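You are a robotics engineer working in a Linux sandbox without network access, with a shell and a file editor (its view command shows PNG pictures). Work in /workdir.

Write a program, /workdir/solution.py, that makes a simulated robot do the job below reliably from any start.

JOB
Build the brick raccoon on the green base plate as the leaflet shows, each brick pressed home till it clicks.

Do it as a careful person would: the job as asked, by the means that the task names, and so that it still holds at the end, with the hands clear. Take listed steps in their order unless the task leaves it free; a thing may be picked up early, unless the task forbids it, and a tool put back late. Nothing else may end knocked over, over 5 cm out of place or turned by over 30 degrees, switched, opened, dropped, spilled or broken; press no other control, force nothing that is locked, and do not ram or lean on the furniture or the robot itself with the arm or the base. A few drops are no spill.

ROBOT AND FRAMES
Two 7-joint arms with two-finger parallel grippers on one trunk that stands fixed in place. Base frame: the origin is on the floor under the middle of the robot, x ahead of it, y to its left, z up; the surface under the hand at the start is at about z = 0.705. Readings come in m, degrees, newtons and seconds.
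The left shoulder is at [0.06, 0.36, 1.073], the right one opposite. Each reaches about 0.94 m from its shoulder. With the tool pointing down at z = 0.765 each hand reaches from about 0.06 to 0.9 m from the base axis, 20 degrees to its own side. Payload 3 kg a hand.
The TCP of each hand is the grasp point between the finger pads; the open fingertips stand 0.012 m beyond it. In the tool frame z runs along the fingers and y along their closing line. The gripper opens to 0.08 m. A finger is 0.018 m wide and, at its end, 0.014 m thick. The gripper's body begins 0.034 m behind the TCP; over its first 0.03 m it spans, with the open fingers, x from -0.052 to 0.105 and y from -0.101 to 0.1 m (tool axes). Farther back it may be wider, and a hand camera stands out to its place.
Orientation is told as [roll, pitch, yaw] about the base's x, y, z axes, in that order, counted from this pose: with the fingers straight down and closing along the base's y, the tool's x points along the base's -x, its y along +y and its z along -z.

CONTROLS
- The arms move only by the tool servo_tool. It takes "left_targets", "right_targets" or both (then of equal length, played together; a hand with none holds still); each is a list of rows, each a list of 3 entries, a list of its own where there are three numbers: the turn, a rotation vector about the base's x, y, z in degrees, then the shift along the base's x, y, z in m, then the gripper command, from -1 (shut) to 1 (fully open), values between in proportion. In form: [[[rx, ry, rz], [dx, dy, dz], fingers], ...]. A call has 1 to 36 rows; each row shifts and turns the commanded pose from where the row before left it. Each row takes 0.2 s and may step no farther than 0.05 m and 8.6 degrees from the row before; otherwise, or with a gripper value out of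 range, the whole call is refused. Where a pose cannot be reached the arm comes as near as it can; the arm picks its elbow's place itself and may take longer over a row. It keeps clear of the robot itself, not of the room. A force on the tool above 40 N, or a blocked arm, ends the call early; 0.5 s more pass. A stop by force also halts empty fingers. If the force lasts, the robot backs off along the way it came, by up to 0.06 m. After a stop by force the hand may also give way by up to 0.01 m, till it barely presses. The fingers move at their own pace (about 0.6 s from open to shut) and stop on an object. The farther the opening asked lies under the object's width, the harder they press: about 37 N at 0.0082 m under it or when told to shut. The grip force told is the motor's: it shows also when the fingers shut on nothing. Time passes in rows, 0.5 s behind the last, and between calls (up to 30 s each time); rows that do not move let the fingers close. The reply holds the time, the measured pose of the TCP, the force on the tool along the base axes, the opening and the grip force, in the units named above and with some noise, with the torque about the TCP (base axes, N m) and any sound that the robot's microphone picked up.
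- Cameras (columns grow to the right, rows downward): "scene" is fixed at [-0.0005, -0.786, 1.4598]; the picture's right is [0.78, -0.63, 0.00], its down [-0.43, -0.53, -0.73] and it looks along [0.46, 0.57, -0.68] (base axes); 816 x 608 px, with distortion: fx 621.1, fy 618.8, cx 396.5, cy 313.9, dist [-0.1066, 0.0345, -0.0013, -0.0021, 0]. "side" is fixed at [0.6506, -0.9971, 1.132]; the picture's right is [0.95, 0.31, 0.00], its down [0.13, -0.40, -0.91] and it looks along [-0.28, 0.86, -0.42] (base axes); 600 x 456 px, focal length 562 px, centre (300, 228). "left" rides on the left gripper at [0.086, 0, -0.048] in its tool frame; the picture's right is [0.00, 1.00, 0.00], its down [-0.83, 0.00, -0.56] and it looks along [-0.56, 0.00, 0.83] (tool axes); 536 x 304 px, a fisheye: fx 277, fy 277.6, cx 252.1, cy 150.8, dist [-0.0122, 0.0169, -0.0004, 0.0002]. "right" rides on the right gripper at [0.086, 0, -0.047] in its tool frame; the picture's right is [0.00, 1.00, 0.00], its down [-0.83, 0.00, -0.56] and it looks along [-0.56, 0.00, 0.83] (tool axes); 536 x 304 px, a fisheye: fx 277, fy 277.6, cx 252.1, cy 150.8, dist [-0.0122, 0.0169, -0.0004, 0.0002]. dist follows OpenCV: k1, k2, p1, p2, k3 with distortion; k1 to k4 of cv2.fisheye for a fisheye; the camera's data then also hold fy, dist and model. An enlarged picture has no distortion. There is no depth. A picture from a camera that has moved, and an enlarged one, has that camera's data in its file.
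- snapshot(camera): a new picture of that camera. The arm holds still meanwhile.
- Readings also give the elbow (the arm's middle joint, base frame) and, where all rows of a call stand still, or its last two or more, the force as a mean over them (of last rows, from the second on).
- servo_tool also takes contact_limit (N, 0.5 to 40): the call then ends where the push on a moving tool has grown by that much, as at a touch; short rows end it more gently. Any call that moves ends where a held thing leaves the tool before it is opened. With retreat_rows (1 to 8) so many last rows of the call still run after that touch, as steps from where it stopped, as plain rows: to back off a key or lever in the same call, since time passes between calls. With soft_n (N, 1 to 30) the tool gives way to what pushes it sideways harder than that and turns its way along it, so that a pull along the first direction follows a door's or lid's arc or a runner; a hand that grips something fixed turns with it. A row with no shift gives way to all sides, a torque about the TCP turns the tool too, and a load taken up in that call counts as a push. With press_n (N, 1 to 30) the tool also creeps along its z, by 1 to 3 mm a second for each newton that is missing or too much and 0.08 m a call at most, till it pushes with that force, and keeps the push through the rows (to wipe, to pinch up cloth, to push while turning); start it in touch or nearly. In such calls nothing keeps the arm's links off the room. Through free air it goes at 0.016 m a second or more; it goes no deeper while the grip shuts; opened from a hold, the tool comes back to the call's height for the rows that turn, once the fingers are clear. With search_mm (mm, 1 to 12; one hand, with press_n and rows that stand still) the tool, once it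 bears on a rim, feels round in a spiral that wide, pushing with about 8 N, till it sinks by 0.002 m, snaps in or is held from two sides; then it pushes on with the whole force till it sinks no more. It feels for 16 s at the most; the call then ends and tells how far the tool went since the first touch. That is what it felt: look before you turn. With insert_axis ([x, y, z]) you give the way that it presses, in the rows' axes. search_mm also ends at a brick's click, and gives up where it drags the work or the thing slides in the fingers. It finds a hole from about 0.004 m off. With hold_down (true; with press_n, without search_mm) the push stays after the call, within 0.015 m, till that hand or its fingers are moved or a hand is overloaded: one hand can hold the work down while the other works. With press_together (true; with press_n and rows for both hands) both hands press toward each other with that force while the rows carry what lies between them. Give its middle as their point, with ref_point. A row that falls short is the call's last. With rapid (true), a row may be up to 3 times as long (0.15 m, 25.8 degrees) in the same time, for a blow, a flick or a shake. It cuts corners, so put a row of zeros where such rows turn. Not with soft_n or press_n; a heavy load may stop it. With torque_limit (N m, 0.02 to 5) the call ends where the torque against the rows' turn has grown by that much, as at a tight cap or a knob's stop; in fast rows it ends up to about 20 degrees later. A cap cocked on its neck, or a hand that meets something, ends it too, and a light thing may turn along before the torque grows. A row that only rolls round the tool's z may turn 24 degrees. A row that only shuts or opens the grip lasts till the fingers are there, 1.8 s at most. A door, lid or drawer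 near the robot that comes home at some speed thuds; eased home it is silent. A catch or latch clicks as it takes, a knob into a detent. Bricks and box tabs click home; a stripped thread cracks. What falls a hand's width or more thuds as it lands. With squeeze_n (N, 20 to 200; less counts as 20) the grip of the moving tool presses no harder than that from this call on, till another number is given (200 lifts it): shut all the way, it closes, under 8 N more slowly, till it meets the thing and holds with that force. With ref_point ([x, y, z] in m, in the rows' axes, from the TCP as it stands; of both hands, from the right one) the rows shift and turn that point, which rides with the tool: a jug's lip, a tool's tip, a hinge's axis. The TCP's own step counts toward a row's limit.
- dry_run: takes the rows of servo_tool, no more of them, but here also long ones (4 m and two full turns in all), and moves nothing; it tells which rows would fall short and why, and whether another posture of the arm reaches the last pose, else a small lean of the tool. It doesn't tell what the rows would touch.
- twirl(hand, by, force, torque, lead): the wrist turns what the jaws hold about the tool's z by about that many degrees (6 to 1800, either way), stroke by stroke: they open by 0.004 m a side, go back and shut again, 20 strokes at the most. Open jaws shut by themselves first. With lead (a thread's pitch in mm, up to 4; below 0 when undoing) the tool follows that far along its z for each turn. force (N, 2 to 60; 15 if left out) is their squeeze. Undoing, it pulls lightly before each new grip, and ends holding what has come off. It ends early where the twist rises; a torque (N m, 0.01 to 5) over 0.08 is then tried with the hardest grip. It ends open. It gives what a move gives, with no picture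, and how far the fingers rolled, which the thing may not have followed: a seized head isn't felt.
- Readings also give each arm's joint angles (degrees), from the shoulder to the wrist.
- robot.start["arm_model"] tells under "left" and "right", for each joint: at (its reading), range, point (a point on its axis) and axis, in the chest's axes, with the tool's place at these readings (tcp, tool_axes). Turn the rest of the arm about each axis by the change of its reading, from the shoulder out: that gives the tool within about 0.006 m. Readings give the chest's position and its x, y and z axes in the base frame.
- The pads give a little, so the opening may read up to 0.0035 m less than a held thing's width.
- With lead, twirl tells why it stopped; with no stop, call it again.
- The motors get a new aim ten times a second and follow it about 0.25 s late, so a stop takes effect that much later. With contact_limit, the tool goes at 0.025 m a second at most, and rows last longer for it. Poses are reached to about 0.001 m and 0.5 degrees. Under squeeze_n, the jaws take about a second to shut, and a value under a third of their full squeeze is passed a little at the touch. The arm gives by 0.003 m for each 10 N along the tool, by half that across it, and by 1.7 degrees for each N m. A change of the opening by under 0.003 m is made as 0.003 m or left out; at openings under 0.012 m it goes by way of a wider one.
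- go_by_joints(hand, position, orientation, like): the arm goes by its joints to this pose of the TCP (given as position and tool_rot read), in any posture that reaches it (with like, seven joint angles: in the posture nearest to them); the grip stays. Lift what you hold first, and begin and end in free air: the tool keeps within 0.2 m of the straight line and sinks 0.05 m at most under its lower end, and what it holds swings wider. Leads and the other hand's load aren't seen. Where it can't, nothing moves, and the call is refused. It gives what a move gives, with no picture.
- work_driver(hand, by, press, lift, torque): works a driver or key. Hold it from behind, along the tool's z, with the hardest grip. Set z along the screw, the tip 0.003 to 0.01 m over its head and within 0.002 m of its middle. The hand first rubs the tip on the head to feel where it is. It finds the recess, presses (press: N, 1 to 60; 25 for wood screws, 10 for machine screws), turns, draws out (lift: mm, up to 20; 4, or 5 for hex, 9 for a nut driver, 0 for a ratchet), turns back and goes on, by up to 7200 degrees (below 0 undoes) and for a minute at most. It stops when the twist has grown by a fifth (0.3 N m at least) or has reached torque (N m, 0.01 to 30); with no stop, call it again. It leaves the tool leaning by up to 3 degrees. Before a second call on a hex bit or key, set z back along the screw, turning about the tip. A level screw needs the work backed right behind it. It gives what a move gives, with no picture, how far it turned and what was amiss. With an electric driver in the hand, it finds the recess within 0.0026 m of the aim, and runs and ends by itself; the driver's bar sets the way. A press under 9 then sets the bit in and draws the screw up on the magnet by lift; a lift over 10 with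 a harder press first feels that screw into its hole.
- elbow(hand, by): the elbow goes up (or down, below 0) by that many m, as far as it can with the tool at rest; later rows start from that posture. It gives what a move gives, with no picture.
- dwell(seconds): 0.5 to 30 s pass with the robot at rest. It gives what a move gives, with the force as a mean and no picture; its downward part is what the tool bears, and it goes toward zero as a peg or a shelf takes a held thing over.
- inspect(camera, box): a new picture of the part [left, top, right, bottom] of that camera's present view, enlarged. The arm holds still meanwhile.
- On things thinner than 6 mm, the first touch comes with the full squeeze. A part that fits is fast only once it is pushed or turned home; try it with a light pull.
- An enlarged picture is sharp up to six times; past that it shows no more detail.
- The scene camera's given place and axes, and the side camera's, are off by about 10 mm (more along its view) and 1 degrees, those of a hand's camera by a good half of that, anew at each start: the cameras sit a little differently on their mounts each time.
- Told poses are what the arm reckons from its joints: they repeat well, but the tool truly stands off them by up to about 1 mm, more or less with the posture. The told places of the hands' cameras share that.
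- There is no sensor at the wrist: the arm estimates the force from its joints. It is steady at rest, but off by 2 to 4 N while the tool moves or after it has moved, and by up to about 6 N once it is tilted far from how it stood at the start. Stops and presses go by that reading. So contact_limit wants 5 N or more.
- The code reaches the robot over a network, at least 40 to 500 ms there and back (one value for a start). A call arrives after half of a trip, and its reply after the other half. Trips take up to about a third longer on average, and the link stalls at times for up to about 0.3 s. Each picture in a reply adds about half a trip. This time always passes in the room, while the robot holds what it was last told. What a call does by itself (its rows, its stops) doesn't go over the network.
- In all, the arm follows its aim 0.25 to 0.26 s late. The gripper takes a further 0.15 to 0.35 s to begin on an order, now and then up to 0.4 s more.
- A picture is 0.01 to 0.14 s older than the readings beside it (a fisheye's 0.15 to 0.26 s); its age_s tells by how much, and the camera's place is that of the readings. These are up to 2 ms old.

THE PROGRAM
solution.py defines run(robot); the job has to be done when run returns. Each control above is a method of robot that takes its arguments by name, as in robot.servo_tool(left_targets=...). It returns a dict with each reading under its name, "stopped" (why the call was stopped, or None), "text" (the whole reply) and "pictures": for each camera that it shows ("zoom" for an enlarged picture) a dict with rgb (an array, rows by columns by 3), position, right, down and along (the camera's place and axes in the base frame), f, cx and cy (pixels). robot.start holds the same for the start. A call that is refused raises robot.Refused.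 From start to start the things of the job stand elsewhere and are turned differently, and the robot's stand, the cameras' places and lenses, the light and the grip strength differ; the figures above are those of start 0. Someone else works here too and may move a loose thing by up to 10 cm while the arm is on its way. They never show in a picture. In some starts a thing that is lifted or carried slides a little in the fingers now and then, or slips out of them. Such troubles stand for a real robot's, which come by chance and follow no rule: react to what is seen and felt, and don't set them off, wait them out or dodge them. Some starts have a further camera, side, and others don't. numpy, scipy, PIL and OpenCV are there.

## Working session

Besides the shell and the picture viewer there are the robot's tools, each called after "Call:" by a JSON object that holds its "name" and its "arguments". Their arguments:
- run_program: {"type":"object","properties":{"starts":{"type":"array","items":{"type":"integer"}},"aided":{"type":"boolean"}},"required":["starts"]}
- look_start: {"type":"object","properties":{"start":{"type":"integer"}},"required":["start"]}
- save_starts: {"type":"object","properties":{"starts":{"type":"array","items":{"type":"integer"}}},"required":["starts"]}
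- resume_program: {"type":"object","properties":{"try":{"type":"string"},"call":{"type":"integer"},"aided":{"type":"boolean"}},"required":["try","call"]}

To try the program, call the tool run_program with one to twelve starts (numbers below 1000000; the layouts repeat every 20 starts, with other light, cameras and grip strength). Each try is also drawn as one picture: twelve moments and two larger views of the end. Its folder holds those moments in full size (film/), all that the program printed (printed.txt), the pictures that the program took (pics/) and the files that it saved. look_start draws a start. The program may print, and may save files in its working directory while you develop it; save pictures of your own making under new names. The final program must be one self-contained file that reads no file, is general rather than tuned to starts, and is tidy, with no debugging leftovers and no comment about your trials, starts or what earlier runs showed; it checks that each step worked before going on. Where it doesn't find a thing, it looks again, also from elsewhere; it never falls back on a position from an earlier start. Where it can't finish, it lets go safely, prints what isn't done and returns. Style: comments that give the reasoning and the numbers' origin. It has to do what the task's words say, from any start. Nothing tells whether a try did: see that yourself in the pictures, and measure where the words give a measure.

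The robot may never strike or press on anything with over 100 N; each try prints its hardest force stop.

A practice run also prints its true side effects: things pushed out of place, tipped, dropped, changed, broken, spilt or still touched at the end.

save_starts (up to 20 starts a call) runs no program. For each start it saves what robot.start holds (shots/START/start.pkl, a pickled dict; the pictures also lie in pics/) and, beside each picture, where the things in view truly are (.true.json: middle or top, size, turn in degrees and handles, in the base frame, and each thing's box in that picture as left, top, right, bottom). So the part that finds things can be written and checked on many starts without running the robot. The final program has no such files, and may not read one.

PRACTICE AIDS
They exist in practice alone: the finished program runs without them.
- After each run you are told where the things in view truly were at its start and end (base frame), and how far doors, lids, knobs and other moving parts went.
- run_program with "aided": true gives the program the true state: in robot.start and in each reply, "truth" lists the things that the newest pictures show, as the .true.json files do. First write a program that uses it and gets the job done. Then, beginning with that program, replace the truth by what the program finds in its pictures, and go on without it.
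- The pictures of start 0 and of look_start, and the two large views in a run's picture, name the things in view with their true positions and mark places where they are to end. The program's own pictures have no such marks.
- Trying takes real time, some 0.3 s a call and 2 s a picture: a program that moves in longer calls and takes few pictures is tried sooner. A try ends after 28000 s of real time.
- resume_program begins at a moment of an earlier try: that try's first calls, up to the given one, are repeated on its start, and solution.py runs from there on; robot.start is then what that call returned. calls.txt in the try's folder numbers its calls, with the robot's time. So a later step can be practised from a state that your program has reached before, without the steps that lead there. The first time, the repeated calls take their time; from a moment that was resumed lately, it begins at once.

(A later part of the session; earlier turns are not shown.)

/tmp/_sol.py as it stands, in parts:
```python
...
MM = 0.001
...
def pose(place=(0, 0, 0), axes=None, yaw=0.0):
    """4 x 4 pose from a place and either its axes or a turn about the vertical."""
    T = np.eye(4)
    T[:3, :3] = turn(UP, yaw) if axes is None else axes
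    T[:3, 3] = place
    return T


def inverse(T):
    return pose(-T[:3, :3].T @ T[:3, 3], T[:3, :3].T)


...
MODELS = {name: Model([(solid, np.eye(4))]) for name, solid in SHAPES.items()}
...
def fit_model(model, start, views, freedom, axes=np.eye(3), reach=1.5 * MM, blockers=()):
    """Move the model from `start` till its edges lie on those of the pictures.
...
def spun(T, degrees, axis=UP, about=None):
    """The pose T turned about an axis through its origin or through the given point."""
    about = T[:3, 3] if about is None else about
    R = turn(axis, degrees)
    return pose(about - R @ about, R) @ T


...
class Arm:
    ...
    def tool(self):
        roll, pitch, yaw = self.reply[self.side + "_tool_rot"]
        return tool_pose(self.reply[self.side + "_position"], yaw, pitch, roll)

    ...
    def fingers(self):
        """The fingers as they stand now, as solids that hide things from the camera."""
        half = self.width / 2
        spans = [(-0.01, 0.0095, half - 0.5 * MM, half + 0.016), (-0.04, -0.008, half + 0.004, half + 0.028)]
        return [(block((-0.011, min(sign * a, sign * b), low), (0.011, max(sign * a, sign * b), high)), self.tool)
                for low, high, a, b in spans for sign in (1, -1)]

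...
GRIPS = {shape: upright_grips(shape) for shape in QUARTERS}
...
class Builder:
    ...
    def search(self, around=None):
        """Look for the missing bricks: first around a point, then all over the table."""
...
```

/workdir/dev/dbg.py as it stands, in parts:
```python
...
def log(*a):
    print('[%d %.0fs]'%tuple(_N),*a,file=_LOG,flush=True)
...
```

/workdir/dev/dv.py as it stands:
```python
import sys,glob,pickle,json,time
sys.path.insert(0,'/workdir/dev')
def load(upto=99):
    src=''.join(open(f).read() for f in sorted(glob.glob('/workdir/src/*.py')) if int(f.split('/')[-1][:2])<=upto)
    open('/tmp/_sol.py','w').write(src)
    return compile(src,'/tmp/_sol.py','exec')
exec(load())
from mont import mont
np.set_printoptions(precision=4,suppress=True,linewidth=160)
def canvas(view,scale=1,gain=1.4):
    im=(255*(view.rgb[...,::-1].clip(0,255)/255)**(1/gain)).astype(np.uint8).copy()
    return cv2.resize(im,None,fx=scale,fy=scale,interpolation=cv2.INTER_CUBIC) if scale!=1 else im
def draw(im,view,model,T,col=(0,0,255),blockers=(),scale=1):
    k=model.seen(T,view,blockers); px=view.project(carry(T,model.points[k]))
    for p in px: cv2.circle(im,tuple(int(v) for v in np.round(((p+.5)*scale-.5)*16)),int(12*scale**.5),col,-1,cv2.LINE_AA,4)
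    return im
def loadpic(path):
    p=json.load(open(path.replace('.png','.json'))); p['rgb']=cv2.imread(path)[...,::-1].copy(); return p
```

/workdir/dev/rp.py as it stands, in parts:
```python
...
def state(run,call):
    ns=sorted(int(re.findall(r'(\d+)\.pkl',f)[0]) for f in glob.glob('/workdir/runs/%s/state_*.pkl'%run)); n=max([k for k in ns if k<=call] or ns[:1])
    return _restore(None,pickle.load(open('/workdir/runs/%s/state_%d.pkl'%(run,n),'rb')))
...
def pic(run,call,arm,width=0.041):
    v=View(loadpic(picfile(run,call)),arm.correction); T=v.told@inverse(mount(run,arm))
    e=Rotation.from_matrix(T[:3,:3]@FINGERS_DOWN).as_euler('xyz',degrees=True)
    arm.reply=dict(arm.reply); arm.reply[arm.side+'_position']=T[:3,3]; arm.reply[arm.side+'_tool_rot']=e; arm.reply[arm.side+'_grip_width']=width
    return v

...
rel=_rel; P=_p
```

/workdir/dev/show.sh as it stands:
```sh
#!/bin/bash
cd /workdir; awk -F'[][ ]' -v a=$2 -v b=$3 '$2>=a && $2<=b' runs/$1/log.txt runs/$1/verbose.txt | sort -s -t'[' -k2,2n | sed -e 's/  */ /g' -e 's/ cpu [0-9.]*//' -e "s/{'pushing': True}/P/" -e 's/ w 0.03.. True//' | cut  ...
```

```bash
cd /workdir && python3 - <<'EOF'
import re,glob
for d in sorted(glob.glob('runs/02[013]*')):
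    L=open(d+'/log.txt').read().split('\n'); cur=''
    for i,l in enumerate(L):
        if 'FILL' in l: cur=l.split('FILL')[1]
        m=re.search(r'held q (\S+) \[(.*?)\] mm rot \[(.*?)\]',l)
        if m:
            a=[float(x) for x in m[2].split()]; r=[float(x) for x in m[3].split()]
            if float(m[1])<0.6 or max(map(abs,a))>1.8 or abs(r[1])>1:
                nxt=next((x for x in L[i:] if 'PRESS' in x or 'press' in x),'')
                print(d[5:],cur,re.sub(' +',' ',l)[:70],'|',re.sub(' +',' ',nxt)[:130])
EOF
```

```text
020_start0  step 2: black 2x3 at stud -3 [43 116s] held q 0.85 [ 0.55 0.3 -1.07] mm rot [-0.05 -1.25 0.02] cpu  | [54 131s] PRESS True 2x3 (0.0 -0.2 5.7|1 -0 0) (-0.2 -0.4 3.3|-0 -1 10) (-0.3 -0.4 3.1|-2 -2 14) (-0.3 -0.5 2.8|-3 -3 16) (-0.6 -0
020_start0  step 5: grey slope at stud +1 [300 596s] held q 0.79 [-1.91 0.62 1.05] mm rot [ 0.09 1.61 -0.01] cpu | [312 611s] PRESS True slope (-0.8 -0.3 5.1|0 0 1) (-0.9 -0.2 5.3|-0 0 1) (-0.3 -0.1 5.4|0 -0 0) (0.2 0.4 2.3|1 -1 4) (0.3 0.6 1.9|
020_start0  step 7: grey 2x2 at stud -1 [410 768s] held q 0.85 [-1.64 0.04 3.55] mm rot [ 0.02 0.85 -0.07] cpu | [417 778s] PRESS True 2x2 (-0.1 0.0 6.3|-1 -2 0) (0.3 0.1 3.0|-2 2 6) (0.2 0.1 2.7|-2 2 10) (0.0 0.1 0.0|-1 0 9) (-0.0 0.2 0.0|-1 
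020_start0  step 7: black 2x2 at stud +1 [455 856s] held q 0.78 [-2.51 -0.1 -0.23] mm rot [ 0.03 0.69 -0.04] cp | [463 867s] PRESS True 2x2 (-0.3 -0.0 5.2|-2 -1 -0) (-0.3 0.0 2.2|-1 -0 5) (-0.0 0.4 1.7|-2 1 10) (0.1 0.4 -0.4|-2 -0 9) (-0.0 0.6 
020_start0  step 7: black 2x2 at stud +1 [457 859s] held q 0.53 [-0.16 0.34 -0.12] mm rot [-0. 0.47 0.03] cpu 0 | [463 867s] PRESS True 2x2 (-0.3 -0.0 5.2|-2 -1 -0) (-0.3 0.0 2.2|-1 -0 5) (-0.0 0.4 1.7|-2 1 10) (0.1 0.4 -0.4|-2 -0 9) (-0.0 0.6 
020_start0  step 9: black slope at stud -3 [507 936s] held q 0.80 [0.25 0.54 0.37] mm rot [-0.02 -1.14 0.05] cpu  | [512 943s] PRESS False slope (0.2 -0.3 5.8|-1 -1 0) (-0.4 -0.5 3.8|-1 -2 7) (-0.2 -0.4 3.7|-1 -1 -0)
020_start1  step 4: grey 2x2 at stud -3 [189 345s] held q 0.88 [-0.41 -0.3 0.85] mm rot [ 0.03 1.41 -0.06] cpu | [204 362s] PRESS True 2x2 (-0.3 -0.4 5.6|-2 0 0) (-0.3 -0.4 5.7|-2 0 0) (-0.4 -0.4 5.6|-1 -1 0) (-0.4 -0.1 2.8|-1 -1 6) (-0.7 -1.1
020_start1  step 5: white 2x2 at stud -1 [261 453s] held q 0.87 [-0.32 0.07 2.16] mm rot [-0.02 0.36 -0.01] cpu | [270 464s] PRESS True 2x2 (0.2 -0.4 6.0|-2 -1 -0) (0.1 0.3 5.5|-2 -1 0) (0.0 -0.2 3.0|-3 -0 5) (0.0 -0.2 2.8|-3 -1 9) (-0.0 -0.3 0
020_start1  step 5: grey slope at stud +1 [309 539s] held q 0.85 [-0.07 -0.03 0.63] mm rot [-0.11 1.22 0.11] cpu | [327 559s] PRESS True slope (-0.4 0.7 5.3|-4 -1 1) (-0.3 0.6 5.4|-4 -1 1) (-0.2 -0.5 5.4|-4 -3 2) (0.3 -0.4 2.9|1 2 2) (0.2 -0.4 2
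020_start1  step 5: grey slope at stud +1 [311 542s] held q 0.62 [-0.02 0.03 0.38] mm rot [-0.08 1.04 0.07] cpu  | [327 559s] PRESS True slope (-0.4 0.7 5.3|-4 -1 1) (-0.3 0.6 5.4|-4 -1 1) (-0.2 -0.5 5.4|-4 -3 2) (0.3 -0.4 2.9|1 2 2) (0.2 -0.4 2
020_start1  step 5: black slope at stud +4 [340 587s] held q 0.59 [-0.07 0.02 0.15] mm rot [-0. 0.07 0.02] cpu 0. | [348 596s] PRESS True slope (0.1 0.8 5.2|0 -2 -1) (0.1 0.6 5.0|1 -2 -1) (0.2 -0.3 5.9|1 -2 -2) (-0.5 0.3 3.3|-1 -0 6) (-0.3 0.3 3.
020_start1  step 7: black 2x2 at stud +1 [423 723s] held q 0.91 [0.3 0.14 3.09] mm rot [-0.01 -0.41 -0.06] cpu  | [431 733s] PRESS True 2x2 (-0.2 -0.2 5.7|-3 1 -1) (-0.3 -0.7 3.2|-3 -2 6) (-0.3 -0.6 3.0|-3 -3 10) (-0.0 -0.5 0.7|-4 -1 11) (-0.3 
020_start2  step 2: grey 2x2 at stud +4 [83 178s] held q 0.90 [-0.4 0.36 -0.15] mm rot [-0. 1.18 0.04] cpu 0.2 | [93 190s] PRESS True 2x2 (0.2 0.0 5.3|3 0 1) (-0.1 -0.0 2.5|2 0 5) (-0.5 -0.3 2.3|1 -0 8) (-0.4 -0.5 -0.1|1 0 8) (-0.4 -0.5 -0.1|-
020_start2  step 3: black 2x2 at stud +4 [131 244s] held q 0.89 [ 0.48 0.64 -0.76] mm rot [-0.08 -1.02 0.14] cp | [139 253s] PRESS True 2x2 (0.2 0.2 5.9|0 2 0) (-0.5 -0.3 3.2|0 2 7) (-0.5 -0.4 2.9|-1 1 11) (-0.4 -0.4 0.5|-1 1 10) (-0.4 -0.5 0.4
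020_start2  step 4: grey 2x2 at stud -3 [171 312s] held q 0.87 [0.19 0.64 0.31] mm rot [0.01 1.08 0.06] cpu 0. | [183 326s] PRESS True 2x2 (-0.2 -0.8 5.6|0 2 -0) (-0.7 0.2 5.5|-0 2 -0) (-0.7 0.2 5.5|-0 2 -0) (-0.2 0.4 3.5|-2 1 6) (-0.8 -0.4 3.
020_start2  step 4: grey 2x2 at stud -3 [173 315s] held q 0.71 [ 0.13 0.14 -0.31] mm rot [ 0.04 2.12 -0.01] cp | [183 326s] PRESS True 2x2 (-0.2 -0.8 5.6|0 2 -0) (-0.7 0.2 5.5|-0 2 -0) (-0.7 0.2 5.5|-0 2 -0) (-0.2 0.4 3.5|-2 1 6) (-0.8 -0.4 3.
020_start2  step 4: grey 2x2 at stud +4 [212 371s] held q 0.91 [-0.94 0.39 -0.15] mm rot [0.03 1.39 0.02] cpu  | [223 384s] PRESS True 2x2 (0.0 0.7 5.9|2 1 1) (-0.1 -0.4 4.9|2 1 1) (-0.2 -0.4 5.0|2 1 1) (-0.4 -0.5 2.8|1 2 6) (-0.3 -0.6 2.3|-1 
020_start2  step 5: white 2x2 at stud -1 [235 403s] held q 0.81 [-0.82 0.21 0.62] mm rot [-0.04 1.95 0.06] cpu  | [240 409s] PRESS True 2x2 (-0.2 0.1 5.8|-0 0 0) (-0.2 0.2 2.7|-2 0 6) (-0.6 0.7 2.3|-2 -0 9) (-0.4 0.4 -0.4|-2 0 9) (-0.4 0.4 -0.4
020_start2  step 5: grey slope at stud -3 [250 431s] held q 0.86 [0.37 0.64 0.5 ] mm rot [-0.01 2.05 0.07] cpu 0 | [257 440s] PRESS False slope (-0.2 0.6 6.0|-0 2 2) (0.2 0.5 4.7|-0 1 2) (-0.8 -0.2 5.8|-0 1 2) (-0.3 0.0 3.7|-2 1 9) (-0.4 0.0 3.7
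020_start2  step 5: grey slope at stud -3 [259 440s] held q 0.73 [ 0.75 0.1 -0.9 ] mm rot [ 0.02 -2.95 -0. ] cpu | [268 451s] PRESS True slope (-0.2 -0.2 5.5|-1 3 2) (-0.1 -0.0 2.6|-2 3 7) (-0.4 -0.4 2.2|-2 2 9) (-0.1 -0.4 1.6|-4 1 12) (-0.2 -0.
020_start2  step 7: grey 2x2 at stud -1 [343 573s] held q 0.81 [-0.33 0.2 0.7 ] mm rot [ 0. 1.1 -0.01] cpu 0.2 | [350 581s] PRESS True 2x2 (-0.4 0.2 5.5|2 -0 0) (-0.3 0.2 5.4|2 0 -1) (-0.3 0.2 5.5|2 0 -1) (-0.0 0.1 3.2|1 1 5) (-0.0 0.1 3.0|-0 
020_start3  step 2: grey 2x2 at stud +4 [83 182s] held q 0.87 [-0.76 -0.09 -0.22] mm rot [ 0.01 1.34 -0.01] cp | [95 196s] PRESS True 2x2 (0.0 -0.1 5.6|-1 1 0) (-0.4 0.0 2.8|-1 2 6) (-0.4 0.0 2.4|-2 1 10) (-0.7 -0.1 -0.0|-3 0 10) (-1.1 -0.2 -0
020_start3  step 3: black 2x2 at stud +4 [130 258s] held q 0.90 [ 0.09 -0. -0.14] mm rot [-0.11 -1.12 0.07] cpu | [138 268s] PRESS True 2x2 (-0.1 -0.6 5.6|-1 0 1) (-0.2 -0.7 5.6|-1 0 1) (-0.2 -0.7 5.6|-1 -0 1) (0.2 0.2 3.4|-1 -1 8) (0.2 0.2 3.0
020_start3  step 4: grey 2x2 at stud -3 [171 338s] held q 0.87 [0.2 0.04 0.31] mm rot [ 0.08 1.55 -0.05] cpu 0 | [181 351s] PRESS True 2x2 (-0.0 -0.0 5.3|2 0 -1) (0.4 0.4 3.0|1 1 5) (0.4 0.4 2.8|0 0 8) (0.3 0.5 2.5|-1 1 11) (0.6 0.5 -0.0|3 -1 
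020_start3  step 4: grey 2x2 at stud +1 [192 374s] held q 0.85 [-0.95 -0.27 0.13] mm rot [-0.08 1.15 0.03] cpu | [204 389s] PRESS True 2x2 (-0.6 0.2 5.5|-1 -1 1) (-0.5 0.1 5.6|-2 -1 1) (-0.5 0.1 5.6|-1 -1 1) (-0.1 -0.0 3.0|-1 -0 6) (-0.1 -0.1 
020_start3  step 5: white 2x2 at stud -1 [242 458s] held q 0.88 [-0.36 -0.21 0.02] mm rot [ 0.04 1.27 -0.05] cp | [249 468s] PRESS False 2x2 (-0.7 0.5 5.3|-1 -1 -0) (-0.6 0.3 5.2|-1 -1 -0) (-0.6 0.3 5.2|-1 -1 -1) (-0.0 -0.8 4.1|-2 -0 7) (1.0 -1
020_start3  step 5: grey slope at stud -3 [275 510s] held q 0.64 [0.25 0.1 0. ] mm rot [-0.03 -1.69 0.03] cpu 0. | [280 517s] PRESS False slope (-0.2 0.3 5.7|1 1 -0) (-0.3 0.3 5.8|0 1 1) (-0.2 0.3 5.8|0 1 0) (0.2 0.4 4.5|1 0 8) (-0.1 0.2 4.0|1 0
020_start3  step 5: grey slope at stud -3 [282 518s] held q 0.59 [-0.03 0.27 0.18] mm rot [-0.01 -0.88 0.02] cpu | [285 522s] PRESS False slope (0.2 -0.1 5.6|1 1 -1) (0.4 0.3 3.9|-2 1 6) (0.4 0.3 3.9|0 0 -0)
020_start3  step 5: grey slope at stud +1 [311 565s] held q 0.75 [ 0.76 -0.15 -0.99] mm rot [-0.01 -2.76 0. ] cp | [318 575s] PRESS False slope (-0.3 0.3 5.4|0 -1 1) (-0.3 0.3 5.5|-0 -1 1) (0.7 -0.9 5.4|-1 -1 2) (-0.1 -0.8 4.6|-2 -3 11) (-0.1 -0
020_start3  step 5: grey slope at stud +1 [313 568s] held q 0.76 [-0.55 0.08 0.36] mm rot [-0.01 2.43 0.02] cpu  | [318 575s] PRESS False slope (-0.3 0.3 5.4|0 -1 1) (-0.3 0.3 5.5|-0 -1 1) (0.7 -0.9 5.4|-1 -1 2) (-0.1 -0.8 4.6|-2 -3 11) (-0.1 -0
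020_start3  step 7: black 2x2 at stud -3 [409 727s] held q 0.90 [ 0.55 -0.01 -0.35] mm rot [-0.01 -1.94 0.04] c | 
020_start4  step 2: grey 2x2 at stud +4 [98 212s] held q 0.87 [-0.93 0.26 -0.18] mm rot [-0. 1.1 0.06] cpu 0.2 | [108 225s] PRESS True 2x2 (-0.2 -0.3 5.2|3 -2 -1) (-0.2 -0.3 5.2|4 -2 -1) (-0.0 -0.2 5.6|2 -2 -1) (-0.2 -0.0 3.0|1 -1 5) (-0.2 -0.
020_start4  step 2: grey 2x2 at stud +4 [100 215s] held q 0.89 [ 0.74 -0.02 -0.22] mm rot [ 0.02 -1.07 -0.01]  | [108 225s] PRESS True 2x2 (-0.2 -0.3 5.2|3 -2 -1) (-0.2 -0.3 5.2|4 -2 -1) (-0.0 -0.2 5.6|2 -2 -1) (-0.2 -0.0 3.0|1 -1 5) (-0.2 -0.
020_start4  step 3: black 2x2 at stud +4 [143 280s] held q 0.89 [ 0.33 0.17 -0.22] mm rot [ 0.04 -1.3 -0.05] cp | [150 288s] PRESS True 2x2 (-0.6 -0.6 6.3|1 -1 -1) (-0.2 0.3 5.2|3 -1 -1) (-0.5 -0.4 3.2|0 -2 4) (-0.5 -0.4 2.9|-0 -2 8) (-0.5 -0.3
020_start4  step 7: black 2x2 at stud +1 [393 714s] held q 0.94 [ 0.88 0.29 -0.53] mm rot [ 0.03 -1.13 0.04] cp | [405 730s] PRESS True 2x2 (0.7 -0.5 7.9|4 -4 8) (0.7 -0.7 6.0|4 -5 8) (-0.5 0.9 4.8|3 -3 7) (0.1 0.9 2.6|2 -4 12) (0.2 0.7 0.6|1 -
020_start4  step 7: black 2x2 at stud +1 [395 717s] held q 0.92 [-0.54 0.06 0.26] mm rot [ 0.01 1.26 -0.02] cpu | [405 730s] PRESS True 2x2 (0.7 -0.5 7.9|4 -4 8) (0.7 -0.7 6.0|4 -5 8) (-0.5 0.9 4.8|3 -3 7) (0.1 0.9 2.6|2 -4 12) (0.2 0.7 0.6|1 -
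020_start4  step 9: black slope at stud +1 [473 850s] held q 0.80 [ 0.4 0.75 -0.64] mm rot [-0.01 -2.86 0.06] cpu | [481 861s] PRESS True slope (-0.3 -0.1 3.6|-1 -1 6) (-0.4 -0.1 3.1|-2 -0 8) (-0.3 0.0 1.6|-2 0 9) (-0.3 0.0 1.5|-4 2 14) (-1.4 0.1
020_start5  step 4: grey 2x2 at stud +4 [233 458s] held q 0.70 [-0.59 0.35 0.64] mm rot [ 0.04 1.34 -0.01] cpu | [242 470s] PRESS True 2x2 (0.2 -0.3 5.7|-2 -1 1) (-0.5 0.6 5.8|-1 -0 2) (0.2 -0.0 5.8|-0 -1 0) (0.0 0.7 2.9|-2 -2 6) (0.0 0.7 2.6|
020_start5  step 9: black slope at stud -3 [478 922s] held q 0.66 [ 0.4 0.08 -1.32] mm rot [ 0.04 -3.31 -0.06] cp | [485 933s] PRESS False slope (0.6 -0.3 6.2|0 0 1) (0.6 -0.3 6.1|0 0 1) (0.2 -0.2 5.5|-0 1 2) (0.1 -0.7 5.4|-2 0 13) (0.0 -0.6 5.4|
021_start107  step 5: grey slope at stud +1 [289 565s] held q 0.59 [ 0.82 0.06 -0.8 ] mm rot [ 0. -0. -0.] cpu 0.2 | [298 576s] PRESS True taken slope at (-0.1 -0.2) 2.8|6 2.5|9 1.5|11 -0.2|11 -0.2|2 drift (-0.2 -0.2)
021_start107  step 9: black slope at stud +1 [464 876s] held q 0.78 [-0.23 0.71 -0.5 ] mm rot [-0. -3.39 0.02] cpu  | [470 884s] PRESS False BLOCKED slope at (0.4 -0.7) 5.5|12 5.6|14 5.6|2 drift (0.3 -0.8)
021_start108  step 5: white 2x2 at stud -1 [241 508s] held q 0.82 [-0.05 -0.11 3.35] mm rot [ 0. -0. -0.] cpu 0.2 | [251 522s] PRESS True taken 2x2 at (-0.5 0.3) 2.6|7 2.3|11 -0.2|11 -0.2|1 drift (-0.6 0.4)
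021_start108  step 9: black slope at stud -3 [465 917s] held q 0.80 [-0.64 -0.67 3.41] mm rot [-0. -0. 0.02] cpu 0. | [485 954s] PRESS True taken slope at (-0.0 0.2) 3.8|9 3.8|15 -0.4|9 -0.4|0 drift (0.1 0.0)
021_start109  step 7: black 2x2 at stud -3 [392 762s] held q 0.89 [-0.16 0.27 3.22] mm rot [ 0. -0. -0.] cpu 0.2 | [401 775s] PRESS True taken 2x2 at (0.0 -0.1) 3.6|6 3.4|9 1.5|10 1.5|0 drift (0.0 -0.1)
021_start109  step 7: black 2x2 at stud +1 [414 802s] held q 0.83 [-0.03 0.55 3.07] mm rot [ 0. -0. 0.] cpu 0.2 | [422 813s] PRESS True taken 2x2 at (0.1 -0.3) 3.3|4 3.1|7 2.8|10 0.0|9 0.0|0 drift (-0.1 -0.2)
021_start110  step 5: grey slope at stud +1 [280 538s] held q 0.82 [-2.08 -0.56 -0.17] mm rot [ 0. 0. -0.] cpu 0.2 | [288 549s] PRESS True taken slope at (0.2 0.2) 3.2|7 3.0|10 0.5|9 0.1|13 0.1|2 drift (0.8 0.2)
021_start111  step 5: grey slope at stud -3 [288 577s] held q 0.56 [-0. 0.54 0.04] mm rot [-0. -0. 0.01] cpu 0.2 | [306 607s] PRESS True taken slope at (-0.4 -0.0) 3.2|7 3.0|10 0.9|10 0.1|14 0.1|3 drift (-0.4 -0.2)
021_start111  step 5: grey slope at stud -3 [298 595s] held q 0.78 [-0.38 0.3 1.9 ] mm rot [-0. 0. 0.] cpu 0.2 | [306 607s] PRESS True taken slope at (-0.4 -0.0) 3.2|7 3.0|10 0.9|10 0.1|14 0.1|3 drift (-0.4 -0.2)
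021_start111  step 5: grey slope at stud +1 [318 634s] held q 0.88 [ 2.96 -0.19 -3.07] mm rot [ 0. -3.74 -0. ] cpu | [338 673s] PRESS True taken slope at (-0.3 -0.4) 2.7|5 2.5|8 0.4|8 -0.5|9 -0.5|1 drift (-0.4 -0.6)
021_start111  step 5: grey slope at stud +1 [330 662s] held q 0.58 [ 0.53 -0.24 -0.29] mm rot [ 0. 0. -0.] cpu 0.2 | [338 673s] PRESS True taken slope at (-0.3 -0.4) 2.7|5 2.5|8 0.4|8 -0.5|9 -0.5|1 drift (-0.4 -0.6)
023_start112  step 4: grey 2x2 at stud -3 [203 397s] held q 0.54 [-1. 0.38 0.49] mm rot [ 0. 0. -0.] cpu 0.2 | [208 403s] PRESS True taken 2x2 at (0.1 -0.2) 3.0|6 2.7|10 0.2|7 0.2|-0 drift (-0.3 -1.0)
023_start112  step 5: grey slope at stud -3 [282 534s] held q 0.56 [-0.1 -0.08 -1.27] mm rot [-0. 0. 0.] cpu 0.2 | [289 543s] PRESS True taken slope at (0.1 0.2) 3.8|6 1.9|7 0.9|10 0.9|0 drift (0.2 0.2)
023_start112  step 5: grey slope at stud -3 [284 537s] held q 0.57 [-0.16 -0.13 -0.08] mm rot [ 0. -0. -0.01] cpu  | [289 543s] PRESS True taken slope at (0.1 0.2) 3.8|6 1.9|7 0.9|10 0.9|0 drift (0.2 0.2)
023_start114  step 5: grey slope at stud +1 [314 570s] held q 0.56 [ 0.13 0.03 -0.68] mm rot [ 0. -0. -0.] cpu 0.2 | [324 582s] PRESS True taken slope at (-0.2 -0.1) 3.2|7 2.9|10 0.0|10 0.0|5 drift (-0.0 -0.2)
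023_start114  step 5: black slope at stud +4 [334 600s] held q 0.92 [-0.96 -0.09 7.27] mm rot [-0. -0. 0.01] cpu 0. | [360 638s] PRESS True taken slope at (0.3 0.0) 3.0|7 3.0|10 3.1|13 -0.8|8 -0.9|13 -0.9|16 -1.1|20 -1.1|3 drift (-0.5 1.0)
023_start114  step 5: black slope at stud +4 [346 622s] held q 0.90 [-0.46 -0.34 4.22] mm rot [-0. -0. 0.] cpu 0.2 | [360 638s] PRESS True taken slope at (0.3 0.0) 3.0|7 3.0|10 3.1|13 -0.8|8 -0.9|13 -0.9|16 -1.1|20 -1.1|3 drift (-0.5 1.0)
023_start114  step 7: grey 2x2 at stud -1 [396 695s] held q 0.89 [-1.36 -0.54 1.71] mm rot [ 0.01 4.12 -0.02] cp | [413 724s] PRESS True taken 2x2 at (0.3 -0.0) 3.3|5 3.1|8 2.9|11 -0.2|8 -0.3|1 drift (1.5 0.2)
023_start115  step 9: black slope at stud -3 [481 973s] held q 0.86 [ 0.5 0.22 -0.91] mm rot [-0. -4.12 0.01] cpu 0 | [487 982s] PRESS False BLOCKED slope at (0.0 0.3) 5.7|14 5.8|2 drift (-0.0 0.4)
023_start116  step 5: grey slope at stud +1 [325 656s] held q 0.52 [-0.92 -0.16 -0.86] mm rot [-0. -0. 0.] cpu 0.2 | [336 670s] PRESS True taken slope at (0.1 0.4) 3.3|7 3.0|11 0.8|11 0.4|14 0.4|3 drift (0.2 0.2)
023_start117  step 4: grey 2x2 at stud +1 [209 410s] held q 0.57 [-0.02 -0.14 -0.04] mm rot [-0. 0. 0.01] cpu 0. | [218 421s] PRESS True taken 2x2 at (-0.5 0.4) 3.2|6 3.0|10 0.5|6 0.1|7 0.2|-3 drift (-1.1 0.8)
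023_start117  step 5: grey slope at stud -3 [272 535s] held q 0.55 [ 0.71 0.46 -0.84] mm rot [-0. 0. 0.] cpu 0.2 | [282 548s] PRESS True taken slope at (-0.7 0.1) 3.2|6 2.9|8 0.6|10 0.6|0 drift (-0.9 -0.5)
023_start117  step 5: grey slope at stud -3 [274 538s] held q 0.59 [ 0.12 -0.57 0.17] mm rot [ 0. 0. -0.] cpu 0.2 | [282 548s] PRESS True taken slope at (-0.7 0.1) 3.2|6 2.9|8 0.6|10 0.6|0 drift (-0.9 -0.5)
023_start117  step 9: black slope at stud +1 [521 947s] held q 0.83 [ 0.65 0.2 -0.47] mm rot [-0. -4.34 0.01] cpu 0 | [538 968s] PRESS True taken slope at (-0.3 0.1) 3.0|5 2.8|7 1.6|9 1.6|12 1.5|16 1.5|19 1.4|22 1.3|27 1.2|28 0.9|31 0.8|32 0.3|32 0
023_start118  step 4: grey 2x2 at stud -3 [174 304s] held q 0.58 [0.47 0.05 0.77] mm rot [ 0.01 3.57 -0.01] cpu  | [186 317s] PRESS True taken 2x2 at (-0.3 0.2) 4.5|8 4.2|12 1.3|10 0.1|12 -0.0|15 -0.2|18 -0.8|19 -0.8|1 drift (-1.0 -0.3)
023_start118  step 5: grey slope at stud -3 [264 458s] held q 0.73 [-1.23 0.25 -0.34] mm rot [-0. 1.82 0.01] cpu 0 | [278 473s] PRESS True taken slope at (0.1 -0.3) 2.8|6 2.3|9 1.7|11 0.0|13 -0.1|15 -0.1|18 -0.7|20 -0.7|1 drift (-0.3 -0.4)
023_start118  step 5: grey slope at stud -3 [266 460s] held q 0.53 [ 0.62 -0.3 -0.51] mm rot [-0. 0. 0.01] cpu 0.2 | [278 473s] PRESS True taken slope at (0.1 -0.3) 2.8|6 2.3|9 1.7|11 0.0|13 -0.1|15 -0.1|18 -0.7|20 -0.7|1 drift (-0.3 -0.4)
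023_start118  step 5: black slope at stud +4 [313 537s] held q 0.88 [-2.22 0.71 -0.02] mm rot [-0. 0. -0.] cpu 0.3 | [324 550s] PRESS False BLOCKED slope at (0.2 0.5) 3.7|5 3.7|9 3.7|14 3.7|17 3.6|18 3.5|23 3.5|4 3.5|-1 drift (0.4 1.0)
023_start118  step 9: black slope at stud -3 [525 850s] held q 0.74 [ 0.63 -0.35 -0.28] mm rot [-0. -3.59 0.01] cpu | [538 865s] PRESS True taken slope at (-0.7 -0.1) 3.7|7 3.7|12 1.1|12 1.1|15 1.0|18 0.9|20 0.9|24 0.8|26 0.7|3 drift (-1.0 0.0)
023_start119  step 4: grey 2x2 at stud +4 [248 440s] held q 0.77 [-0.98 0.2 -0.33] mm rot [ 0. 2.11 -0. ] cpu 0. | [265 458s] PRESS True taken 2x2 at (-0.9 -0.5) 2.3|2 2.0|6 1.7|8 -0.4|9 -0.4|10 -0.5|16 -0.5|19 -0.6|21 -0.8|24 -1.3|28 -1.3|0 dri
023_start119  step 5: grey slope at stud -3 [301 524s] held q 0.79 [ 2. -0.08 0.17] mm rot [ 0. 0. -0.01] cpu 0.2 | [311 535s] PRESS True taken slope at (0.0 0.2) 2.5|6 2.1|8 -0.7|10 -0.7|1 drift (0.2 0.3)
```

```bash
cd /workdir && cat > /tmp/t2.py <<'EOF'
import sys; sys.path.insert(0,'/workdir/dev')
from rp import *
ims=[]
for run,c,shape in (('023_start112',282,'slope'),('023_start114',314,'slope'),('023_start116',325,'slope'),('023_start117',272,'slope'),('023_start118',266,'slope'),('023_start112',203,'2x2'),('023_start118',174,'2x2'),('023_start119',248,'2x2'),('023_start114',396,'2x2')):
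    b=state(run,c)
    side=[l for l in open('/workdir/runs/%s/verbose.txt'%run) if l.startswith('[%d '%(c-1))][0].split()[2]
    arm=b.arms[side=='right']
    v=pic(run,c,arm,0.0306)
    best=None
    for g in GRIPS[shape]:
        if g.firm:
            exp=arm.tool@inverse(g.pose)
            f=fit_model(MODELS[shape],exp,[v],[3*MM,.7*MM,3*MM,.1,.03,.2],arm.tool[:3,:3],blockers=arm.fingers())
            if best is None or f.quality>best[0].quality: best=f,exp
    f,exp=best
    t=max([fit_model(MODELS[shape],spun(f.pose,a,arm.tool[:3,1],arm.tool[:3,3]),[v],[3*MM,.7*MM,3*MM,.1,3,.2],arm.tool[:3,:3],blockers=arm.fingers()) for a in (0,4,-4)],key=lambda f:f.quality)
    print(run,c,'same',round(f.quality,2),rel(inverse(arm.tool)@f.pose@inverse(exp)@arm.tool),'turned',round(t.quality,2),rel(inverse(arm.tool)@t.pose@inverse(exp)@arm.tool))
    im=canvas(v,2,1.3); draw(im,v,MODELS[shape],f.pose,(0,0,255),arm.fingers(),2); draw(im,v,MODELS[shape],t.pose,(0,255,0),arm.fingers(),2)
    ims.append(im[572:,240:840])
cv2.imwrite('/workdir/view/a.png',np.vstack([np.hstack(ims[k:k+3]) for k in (0,3,6)]))
EOF
python /tmp/t2.py
```

```text
Traceback (most recent call last):
  File "/tmp/t2.py", line 6, in <module>
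    side=[l for l in open('/workdir/runs/%s/verbose.txt'%run) if l.startswith('[%d '%(c-1))][0].split()[2]
         ~~~~~~~~~~~~~~~~~~~~~~~~~~~~~~~~~~~~~~~~~~~~~~~~~~~~~~~~~~~~~~~~~~~~~~~~~~~~~~~~~~~^^^
IndexError: list index out of range
```

```bash
cd /workdir && cat >> dev/rp.py <<'EOF'
def arm_at(b,run,c):
    L=[l for l in open('/workdir/runs/%s/verbose.txt'%run) if int(l[1:].split()[0])<c]
    return b.arms[L[-1].split()[2]=='right']
EOF
python - <<'EOF'
t=open('/tmp/t2.py').read()
i=t.index("    side=["); j=t.index("    v=pic")
open('/tmp/t2.py','w').write(t[:i]+"    arm=arm_at(b,run,c)\n"+t[j:])
EOF
python /tmp/t2.py
```

```text
023_start112 282 same 0.56 [ 0.47 -0.43 -1.11] mm rot [ 0.    0.   -0.01] turned 0.56 [ 0.51 -0.47 -1.13] mm rot [ 0.    0.06 -0.01]
023_start114 314 same 0.57 [ 0.11  0.03 -0.01] mm rot [ 0. -0. -0.] turned 0.59 [ 0.73  0.03 -0.46] mm rot [ 0.   -3.22 -0.01]
023_start116 325 same 0.51 [-0.57  0.18 -1.  ] mm rot [-0. -0.  0.] turned 0.53 [-0.02  0.15 -1.33] mm rot [-0.   -3.63  0.01]
023_start117 272 same 0.55 [ 0.28 -0.16 -0.74] mm rot [ 0.    0.   -0.01] turned 0.55 [ 0.9  -0.17 -1.16] mm rot [-0.   -3.18 -0.  ]
023_start118 266 same 0.49 [-0.7   0.09 -0.85] mm rot [-0.    0.    0.01] turned 0.56 [-0.15 -0.03 -0.29] mm rot [-0.01  3.98  0.01]
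023_start112 203 same 0.53 [-0.31 -0.37  0.26] mm rot [ 0.    0.   -0.01] turned 0.6 [ 0.79 -0.48  0.4 ] mm rot [ 0.01  3.11 -0.02]
023_start118 174 same 0.47 [-0.14 -0.06 -0.75] mm rot [ 0.  0. -0.] turned 0.58 [ 0.33 -0.02 -0.08] mm rot [ 0.01  3.64 -0.02]
023_start119 248 same 0.67 [-0.32  0.6  -1.05] mm rot [0.   0.   0.01] turned 0.77 [-0.73  0.6  -0.44] mm rot [ 0.01  2.09 -0.  ]
023_start114 396 same 0.17 [-0.43 -0.34  0.58] mm rot [0. 0. 0.] turned 0.24 [ 0.23 -0.5  -0.13] mm rot [ 0.    3.85 -0.  ]
```

View /workdir/view/a.png

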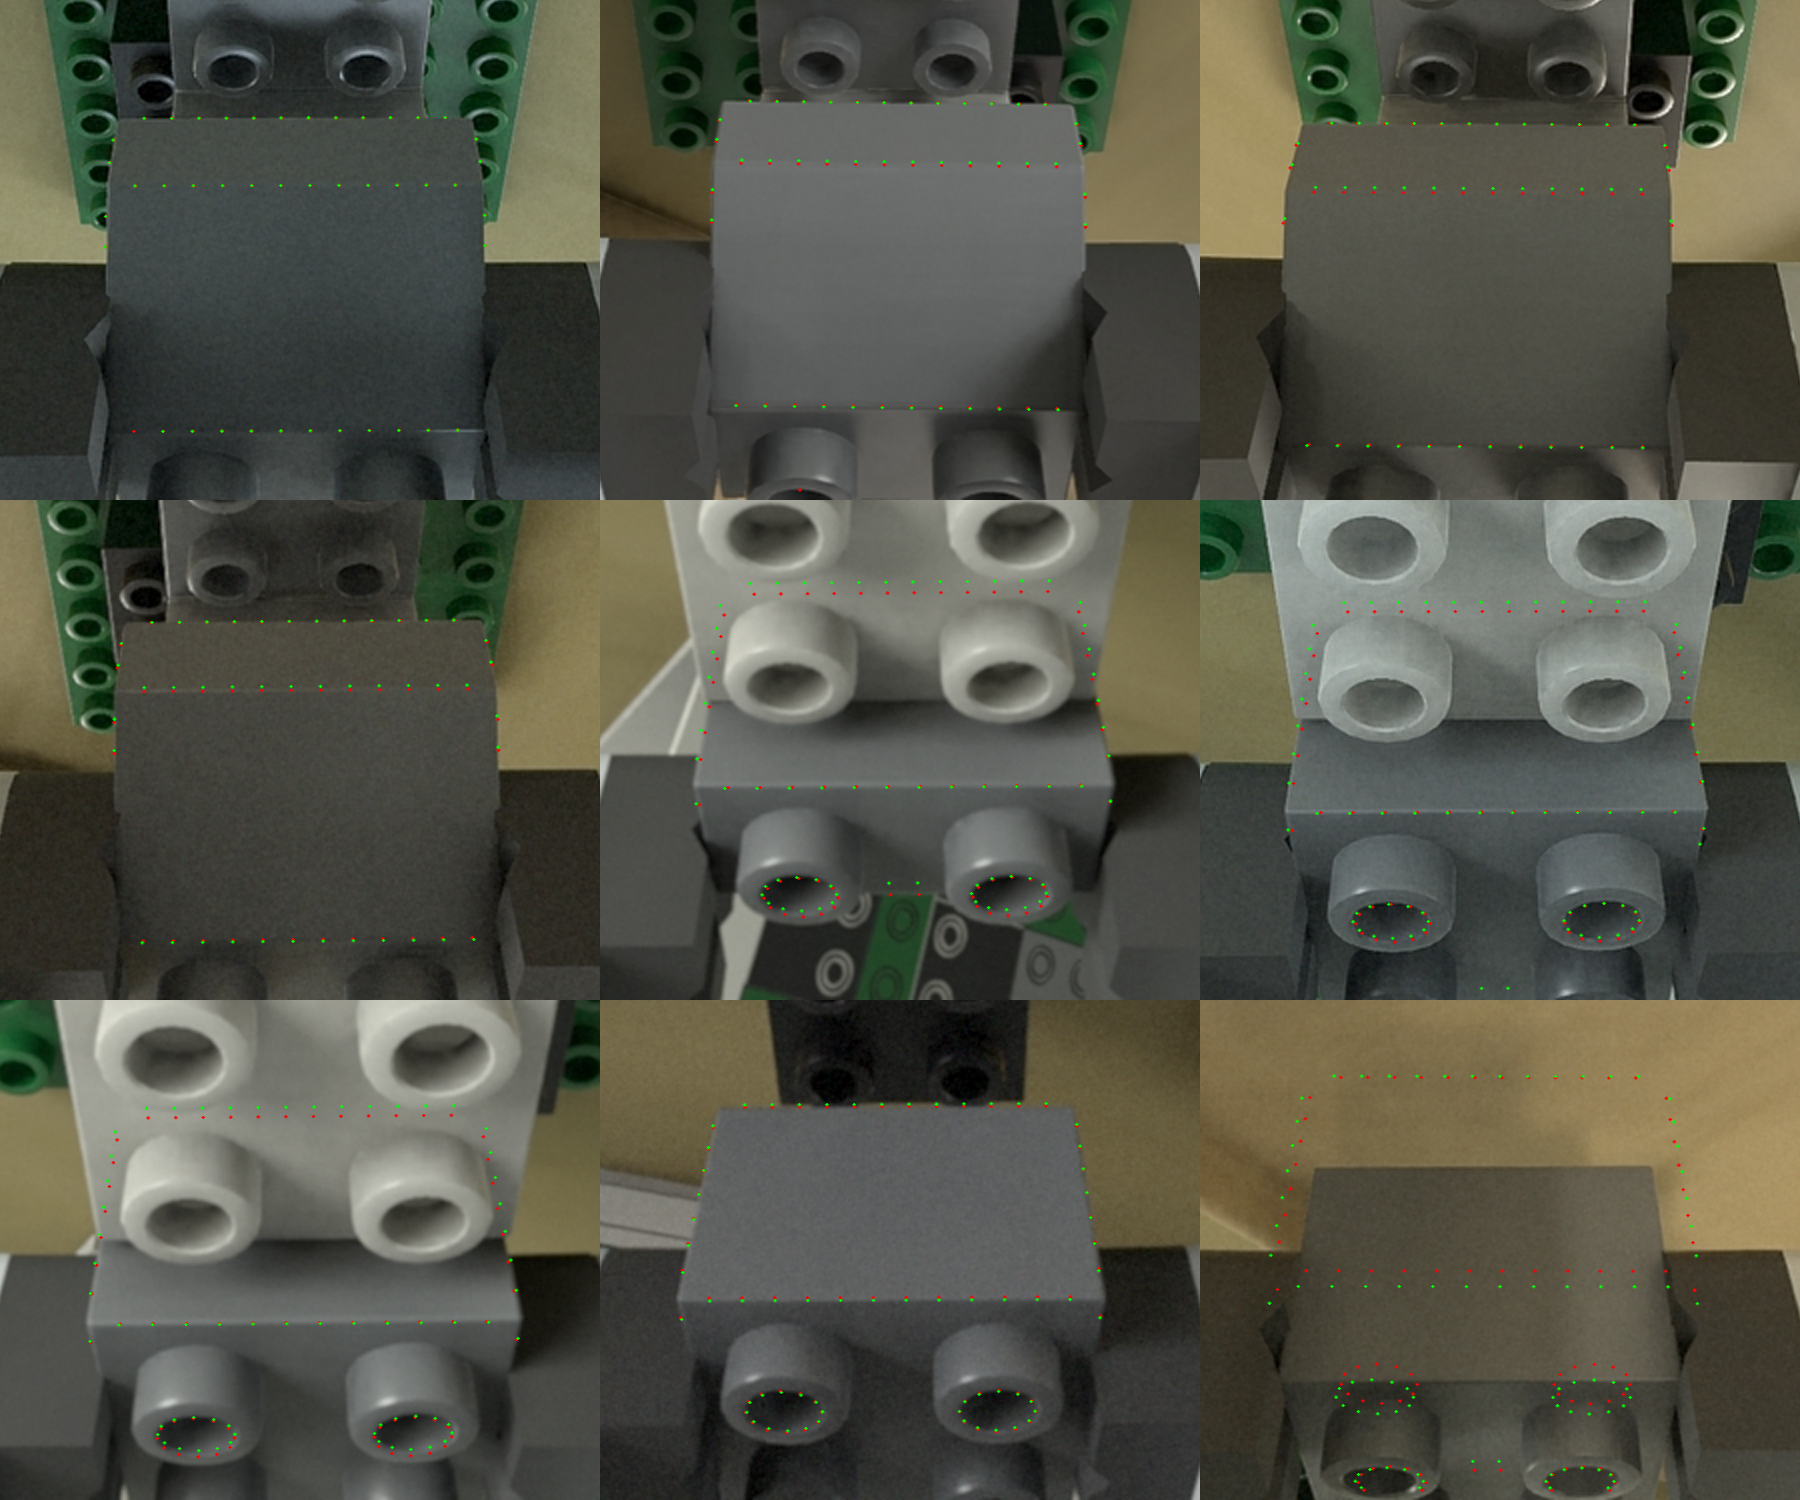

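```bash
cd /workdir && dev/show.sh 023_start114 386 416 200 | grep -v " P tool"
```

```text
[386 678s] PRESS True taken 2x6 at (-0.2 0.3) 3.4|5 3.4|8 3.2|11 3.1|14 2.9|18 2.7|20 0.1|19 -0.0|2 drift (-0.4 0.1)
[387 679s] left 2 {} tool [739.6 -14.1 807.5] aim-tool [0.13 0.06 0.26] [ 0. 0. -0.] F [ 1.6 -0.4 0.5] J 14
[388 680s] left 3 {} tool [739.4 -13.8 837.1] aim-tool [ 0.21 -0.15 0.43] [ 0. 0. -0.] F [ 1.4 0.5 -1.8] J 14
[389 680s] track {} ('q 0.80', '(0.7478 -0.0276 0.7049 y-55.7)', 'tilt', [0.04, 0.17], 'last 0.89')
[389 680s] finish True joined 14 built 14 
[389 680s] == FILL step 7: grey 2x2 at stud -1
[389 680s] PLAN step 7: grey 2x2 at stud -1 -> ('left', 'grey', '2x2', '(0.5314 0.2870 0.7045 y48.7)', 'grip', [0.0, 10.0, 19.5], 'open 38', 'cost 3.3', 'SHIFT (0.6578 0.1374 0.7095 y48.7)')
[390 686s] left 15 {} tool [523.8 293.9 814.3] aim-tool [ 0.08 -0.18 -0.21] [-0.06 0.23 0. ] F [ 0.8 -0.7 0.4] J 14
[391 686s] notice [('grey', '2x2', 0.77, 0.84)] patches 0 missing 0
[391 686s] PLAN step 7: grey 2x2 at stud -1 -> ('left', 'grey', '2x2', '(0.5318 0.2876 0.7046 y48.7)', 'grip', [0.0, 10.0, 19.5], 'open 38', 'cost 4.1', 'SHIFT (0.6578 0.1374 0.7095 y48.7)')
[392 689s] left 5 {} tool [524.6 294.4 749.9] aim-tool [-0.18 -0.15 -0.19] [-0.1 0.09 0.01] F [ 0.9 -1.4 1.1] J 14
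[393 691s] left 2 {'contact_limit': 9} tool [524.1 294.4 724.6] aim-tool [ 0.15 -0.15 -0.32] [-0.15 0.13 0.01] F [ 1.9 -0.3 -0.2] J 14
[394 692s] pick True w 0.0308
[394 692s] left 2 {} tool [524.2 294.5 724.6] aim-tool [ 0.03 -0.16 -0.21] [ 0.24 -0.12 0. ] F [ 1.9 -1.3 -0.3] J 14
[395 695s] left 10 {} tool [650.1 144.3 764.1] aim-tool [ 0.12 -0.22 -0.08] [-0.04 -0.05 0.01] F [ 1.4 0.6 -1.6] J 14
[396 695s] held q 0.89 [-1.36 -0.54 1.71] mm rot [ 0.01 4.12 -0.02]
[397 697s] left 2 {'contact_limit': 8} tool [649.5 145.2 730.8] aim-tool [0.01 0.09 0.05] [-0.14 -0.07 -0.01] F [0.5 0.2 0. ] J 14
[398 699s] left 2 {} tool [649.5 145.1 730.8] aim-tool [0.01 0.13 0.03] [-0.09 -0.04 -0.01] F [0.5 0.2 0.1] J 14
[399 700s] PLAN step 7: grey 2x2 at stud -1 -> ('left', 'grey', '2x2', '(0.6578 0.1374 0.7095 y48.7)', 'grip', [0.0, 0.0, 19.5], 'open 41', 'cost 0.9', 'slot')
[399 700s] left 3 {} tool [649.4 145.4 761. ] aim-tool [ 0.07 -0.11 -0.11] [-0.06 -0.03 -0. ] F [ 2.4 -0.3 1. ] J 14
[400 704s] left 16 {} tool [658.3 136.9 818.6] aim-tool [-0.33 0.3 0.25] [0.09 0.01 0.01] F [ 2.3 -1.2 -0.7] w 0.042 True J 14
[401 704s] notice [('grey', '2x2', 0.87, 1.22), ('black', '2x2', 0.84, 0.3)] patches 0 missing 0
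[401 704s] PLAN step 7: grey 2x2 at stud -1 -> ('left', 'grey', '2x2', '(0.6575 0.1381 0.7094 y49.4)', 'grip', [0.0, 0.0, 19.5], 'open 41', 'cost 0.9', 'slot')
[402 708s] left 5 {} tool [657.3 137.5 753.6] aim-tool [0.16 0.37 0.54] [ 0.1 -0.08 0.11] F [ 1.6 -0.3 0.2] w 0.042 True J 14
[403 710s] left 2 {'contact_limit': 9} tool [657.6 137.7 728.3] aim-tool [-0.04 0.24 0.41] [ 0.1 -0.08 -0.22] F [ 2.3 0. -0.2] w 0.042 True J 14
[404 712s] pick True w 0.0311
[404 712s] left 2 {} tool [657.7 137.5 729. ] aim-tool [-0.09 0.29 -0.19] [ 0.06 -0.05 -0.08] F [ 1.7 -1.4 -0.7] J 14
[405 714s] left 11 {} tool [738.7 -14.2 856.4] aim-tool [ 0.05 -0.15 -0.01] [ 0.02 0.09 -0.18] F [ 2.7 0.6 -1. ] J 14
[406 714s] held q 0.89 [ 0.69 -0.13 -0.65] mm rot [ 0. -0. -0.]
[406 714s] track {} ('q 0.76', '(0.7490 -0.0271 0.7050 y-55.7)', 'tilt', [0.18, 0.06], 'last 0.88')
[407 717s] left 3 {'contact_limit': 8} tool [739.5 -14.4 832.6] aim-tool [ 0.08 -0.19 0.4 ] [0.02 0.09 0.12] F [ 1.9 -0.2 0.8] J 14
[408 717s] held q 0.82 [ 0.33 0.18 -0.37] mm rot [ 0. 0. -0.]
[408 717s] track {} ('q 0.70', '(0.7491 -0.0270 0.7053 y-55.7)', 'tilt', [0.17, 0.03], 'last 0.82')
[413 724s] PRESS True taken 2x2 at (0.3 -0.0) 3.3|5 3.1|8 2.9|11 -0.2|8 -0.3|1 drift (1.5 0.2)
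[414 726s] left 2 {} tool [740.8 -13.9 826. ] aim-tool [-0.52 -0.33 0.06] [-0.07 -0.13 0.07] F [ 1.9 -0.8 0.9] J 15
[415 727s] left 3 {} tool [740.3 -13.9 856.2] aim-tool [-0.01 -0.21 -0.09] [-0.05 -0.08 -0.02] F [ 2.1 -2.1 0.4] J 15
[416 727s] track {} ('q 0.76', '(0.7503 -0.0265 0.7051 y-56.1)', 'tilt', [0.16, 0.05], 'last 0.84')
[416 727s] finish True joined 15 built 15 
[416 727s] == FILL step 7: black 2x2 at stud -3
[416 727s] PLAN step 7: black 2x2 at stud -3 -> ('left', 'black', '2x2', '(0.6007 0.1582 0.7091 y63.9)', 'grip', [0.0, 0.0, 19.5], 'open 41', 'cost 0.0', 'slot')
```

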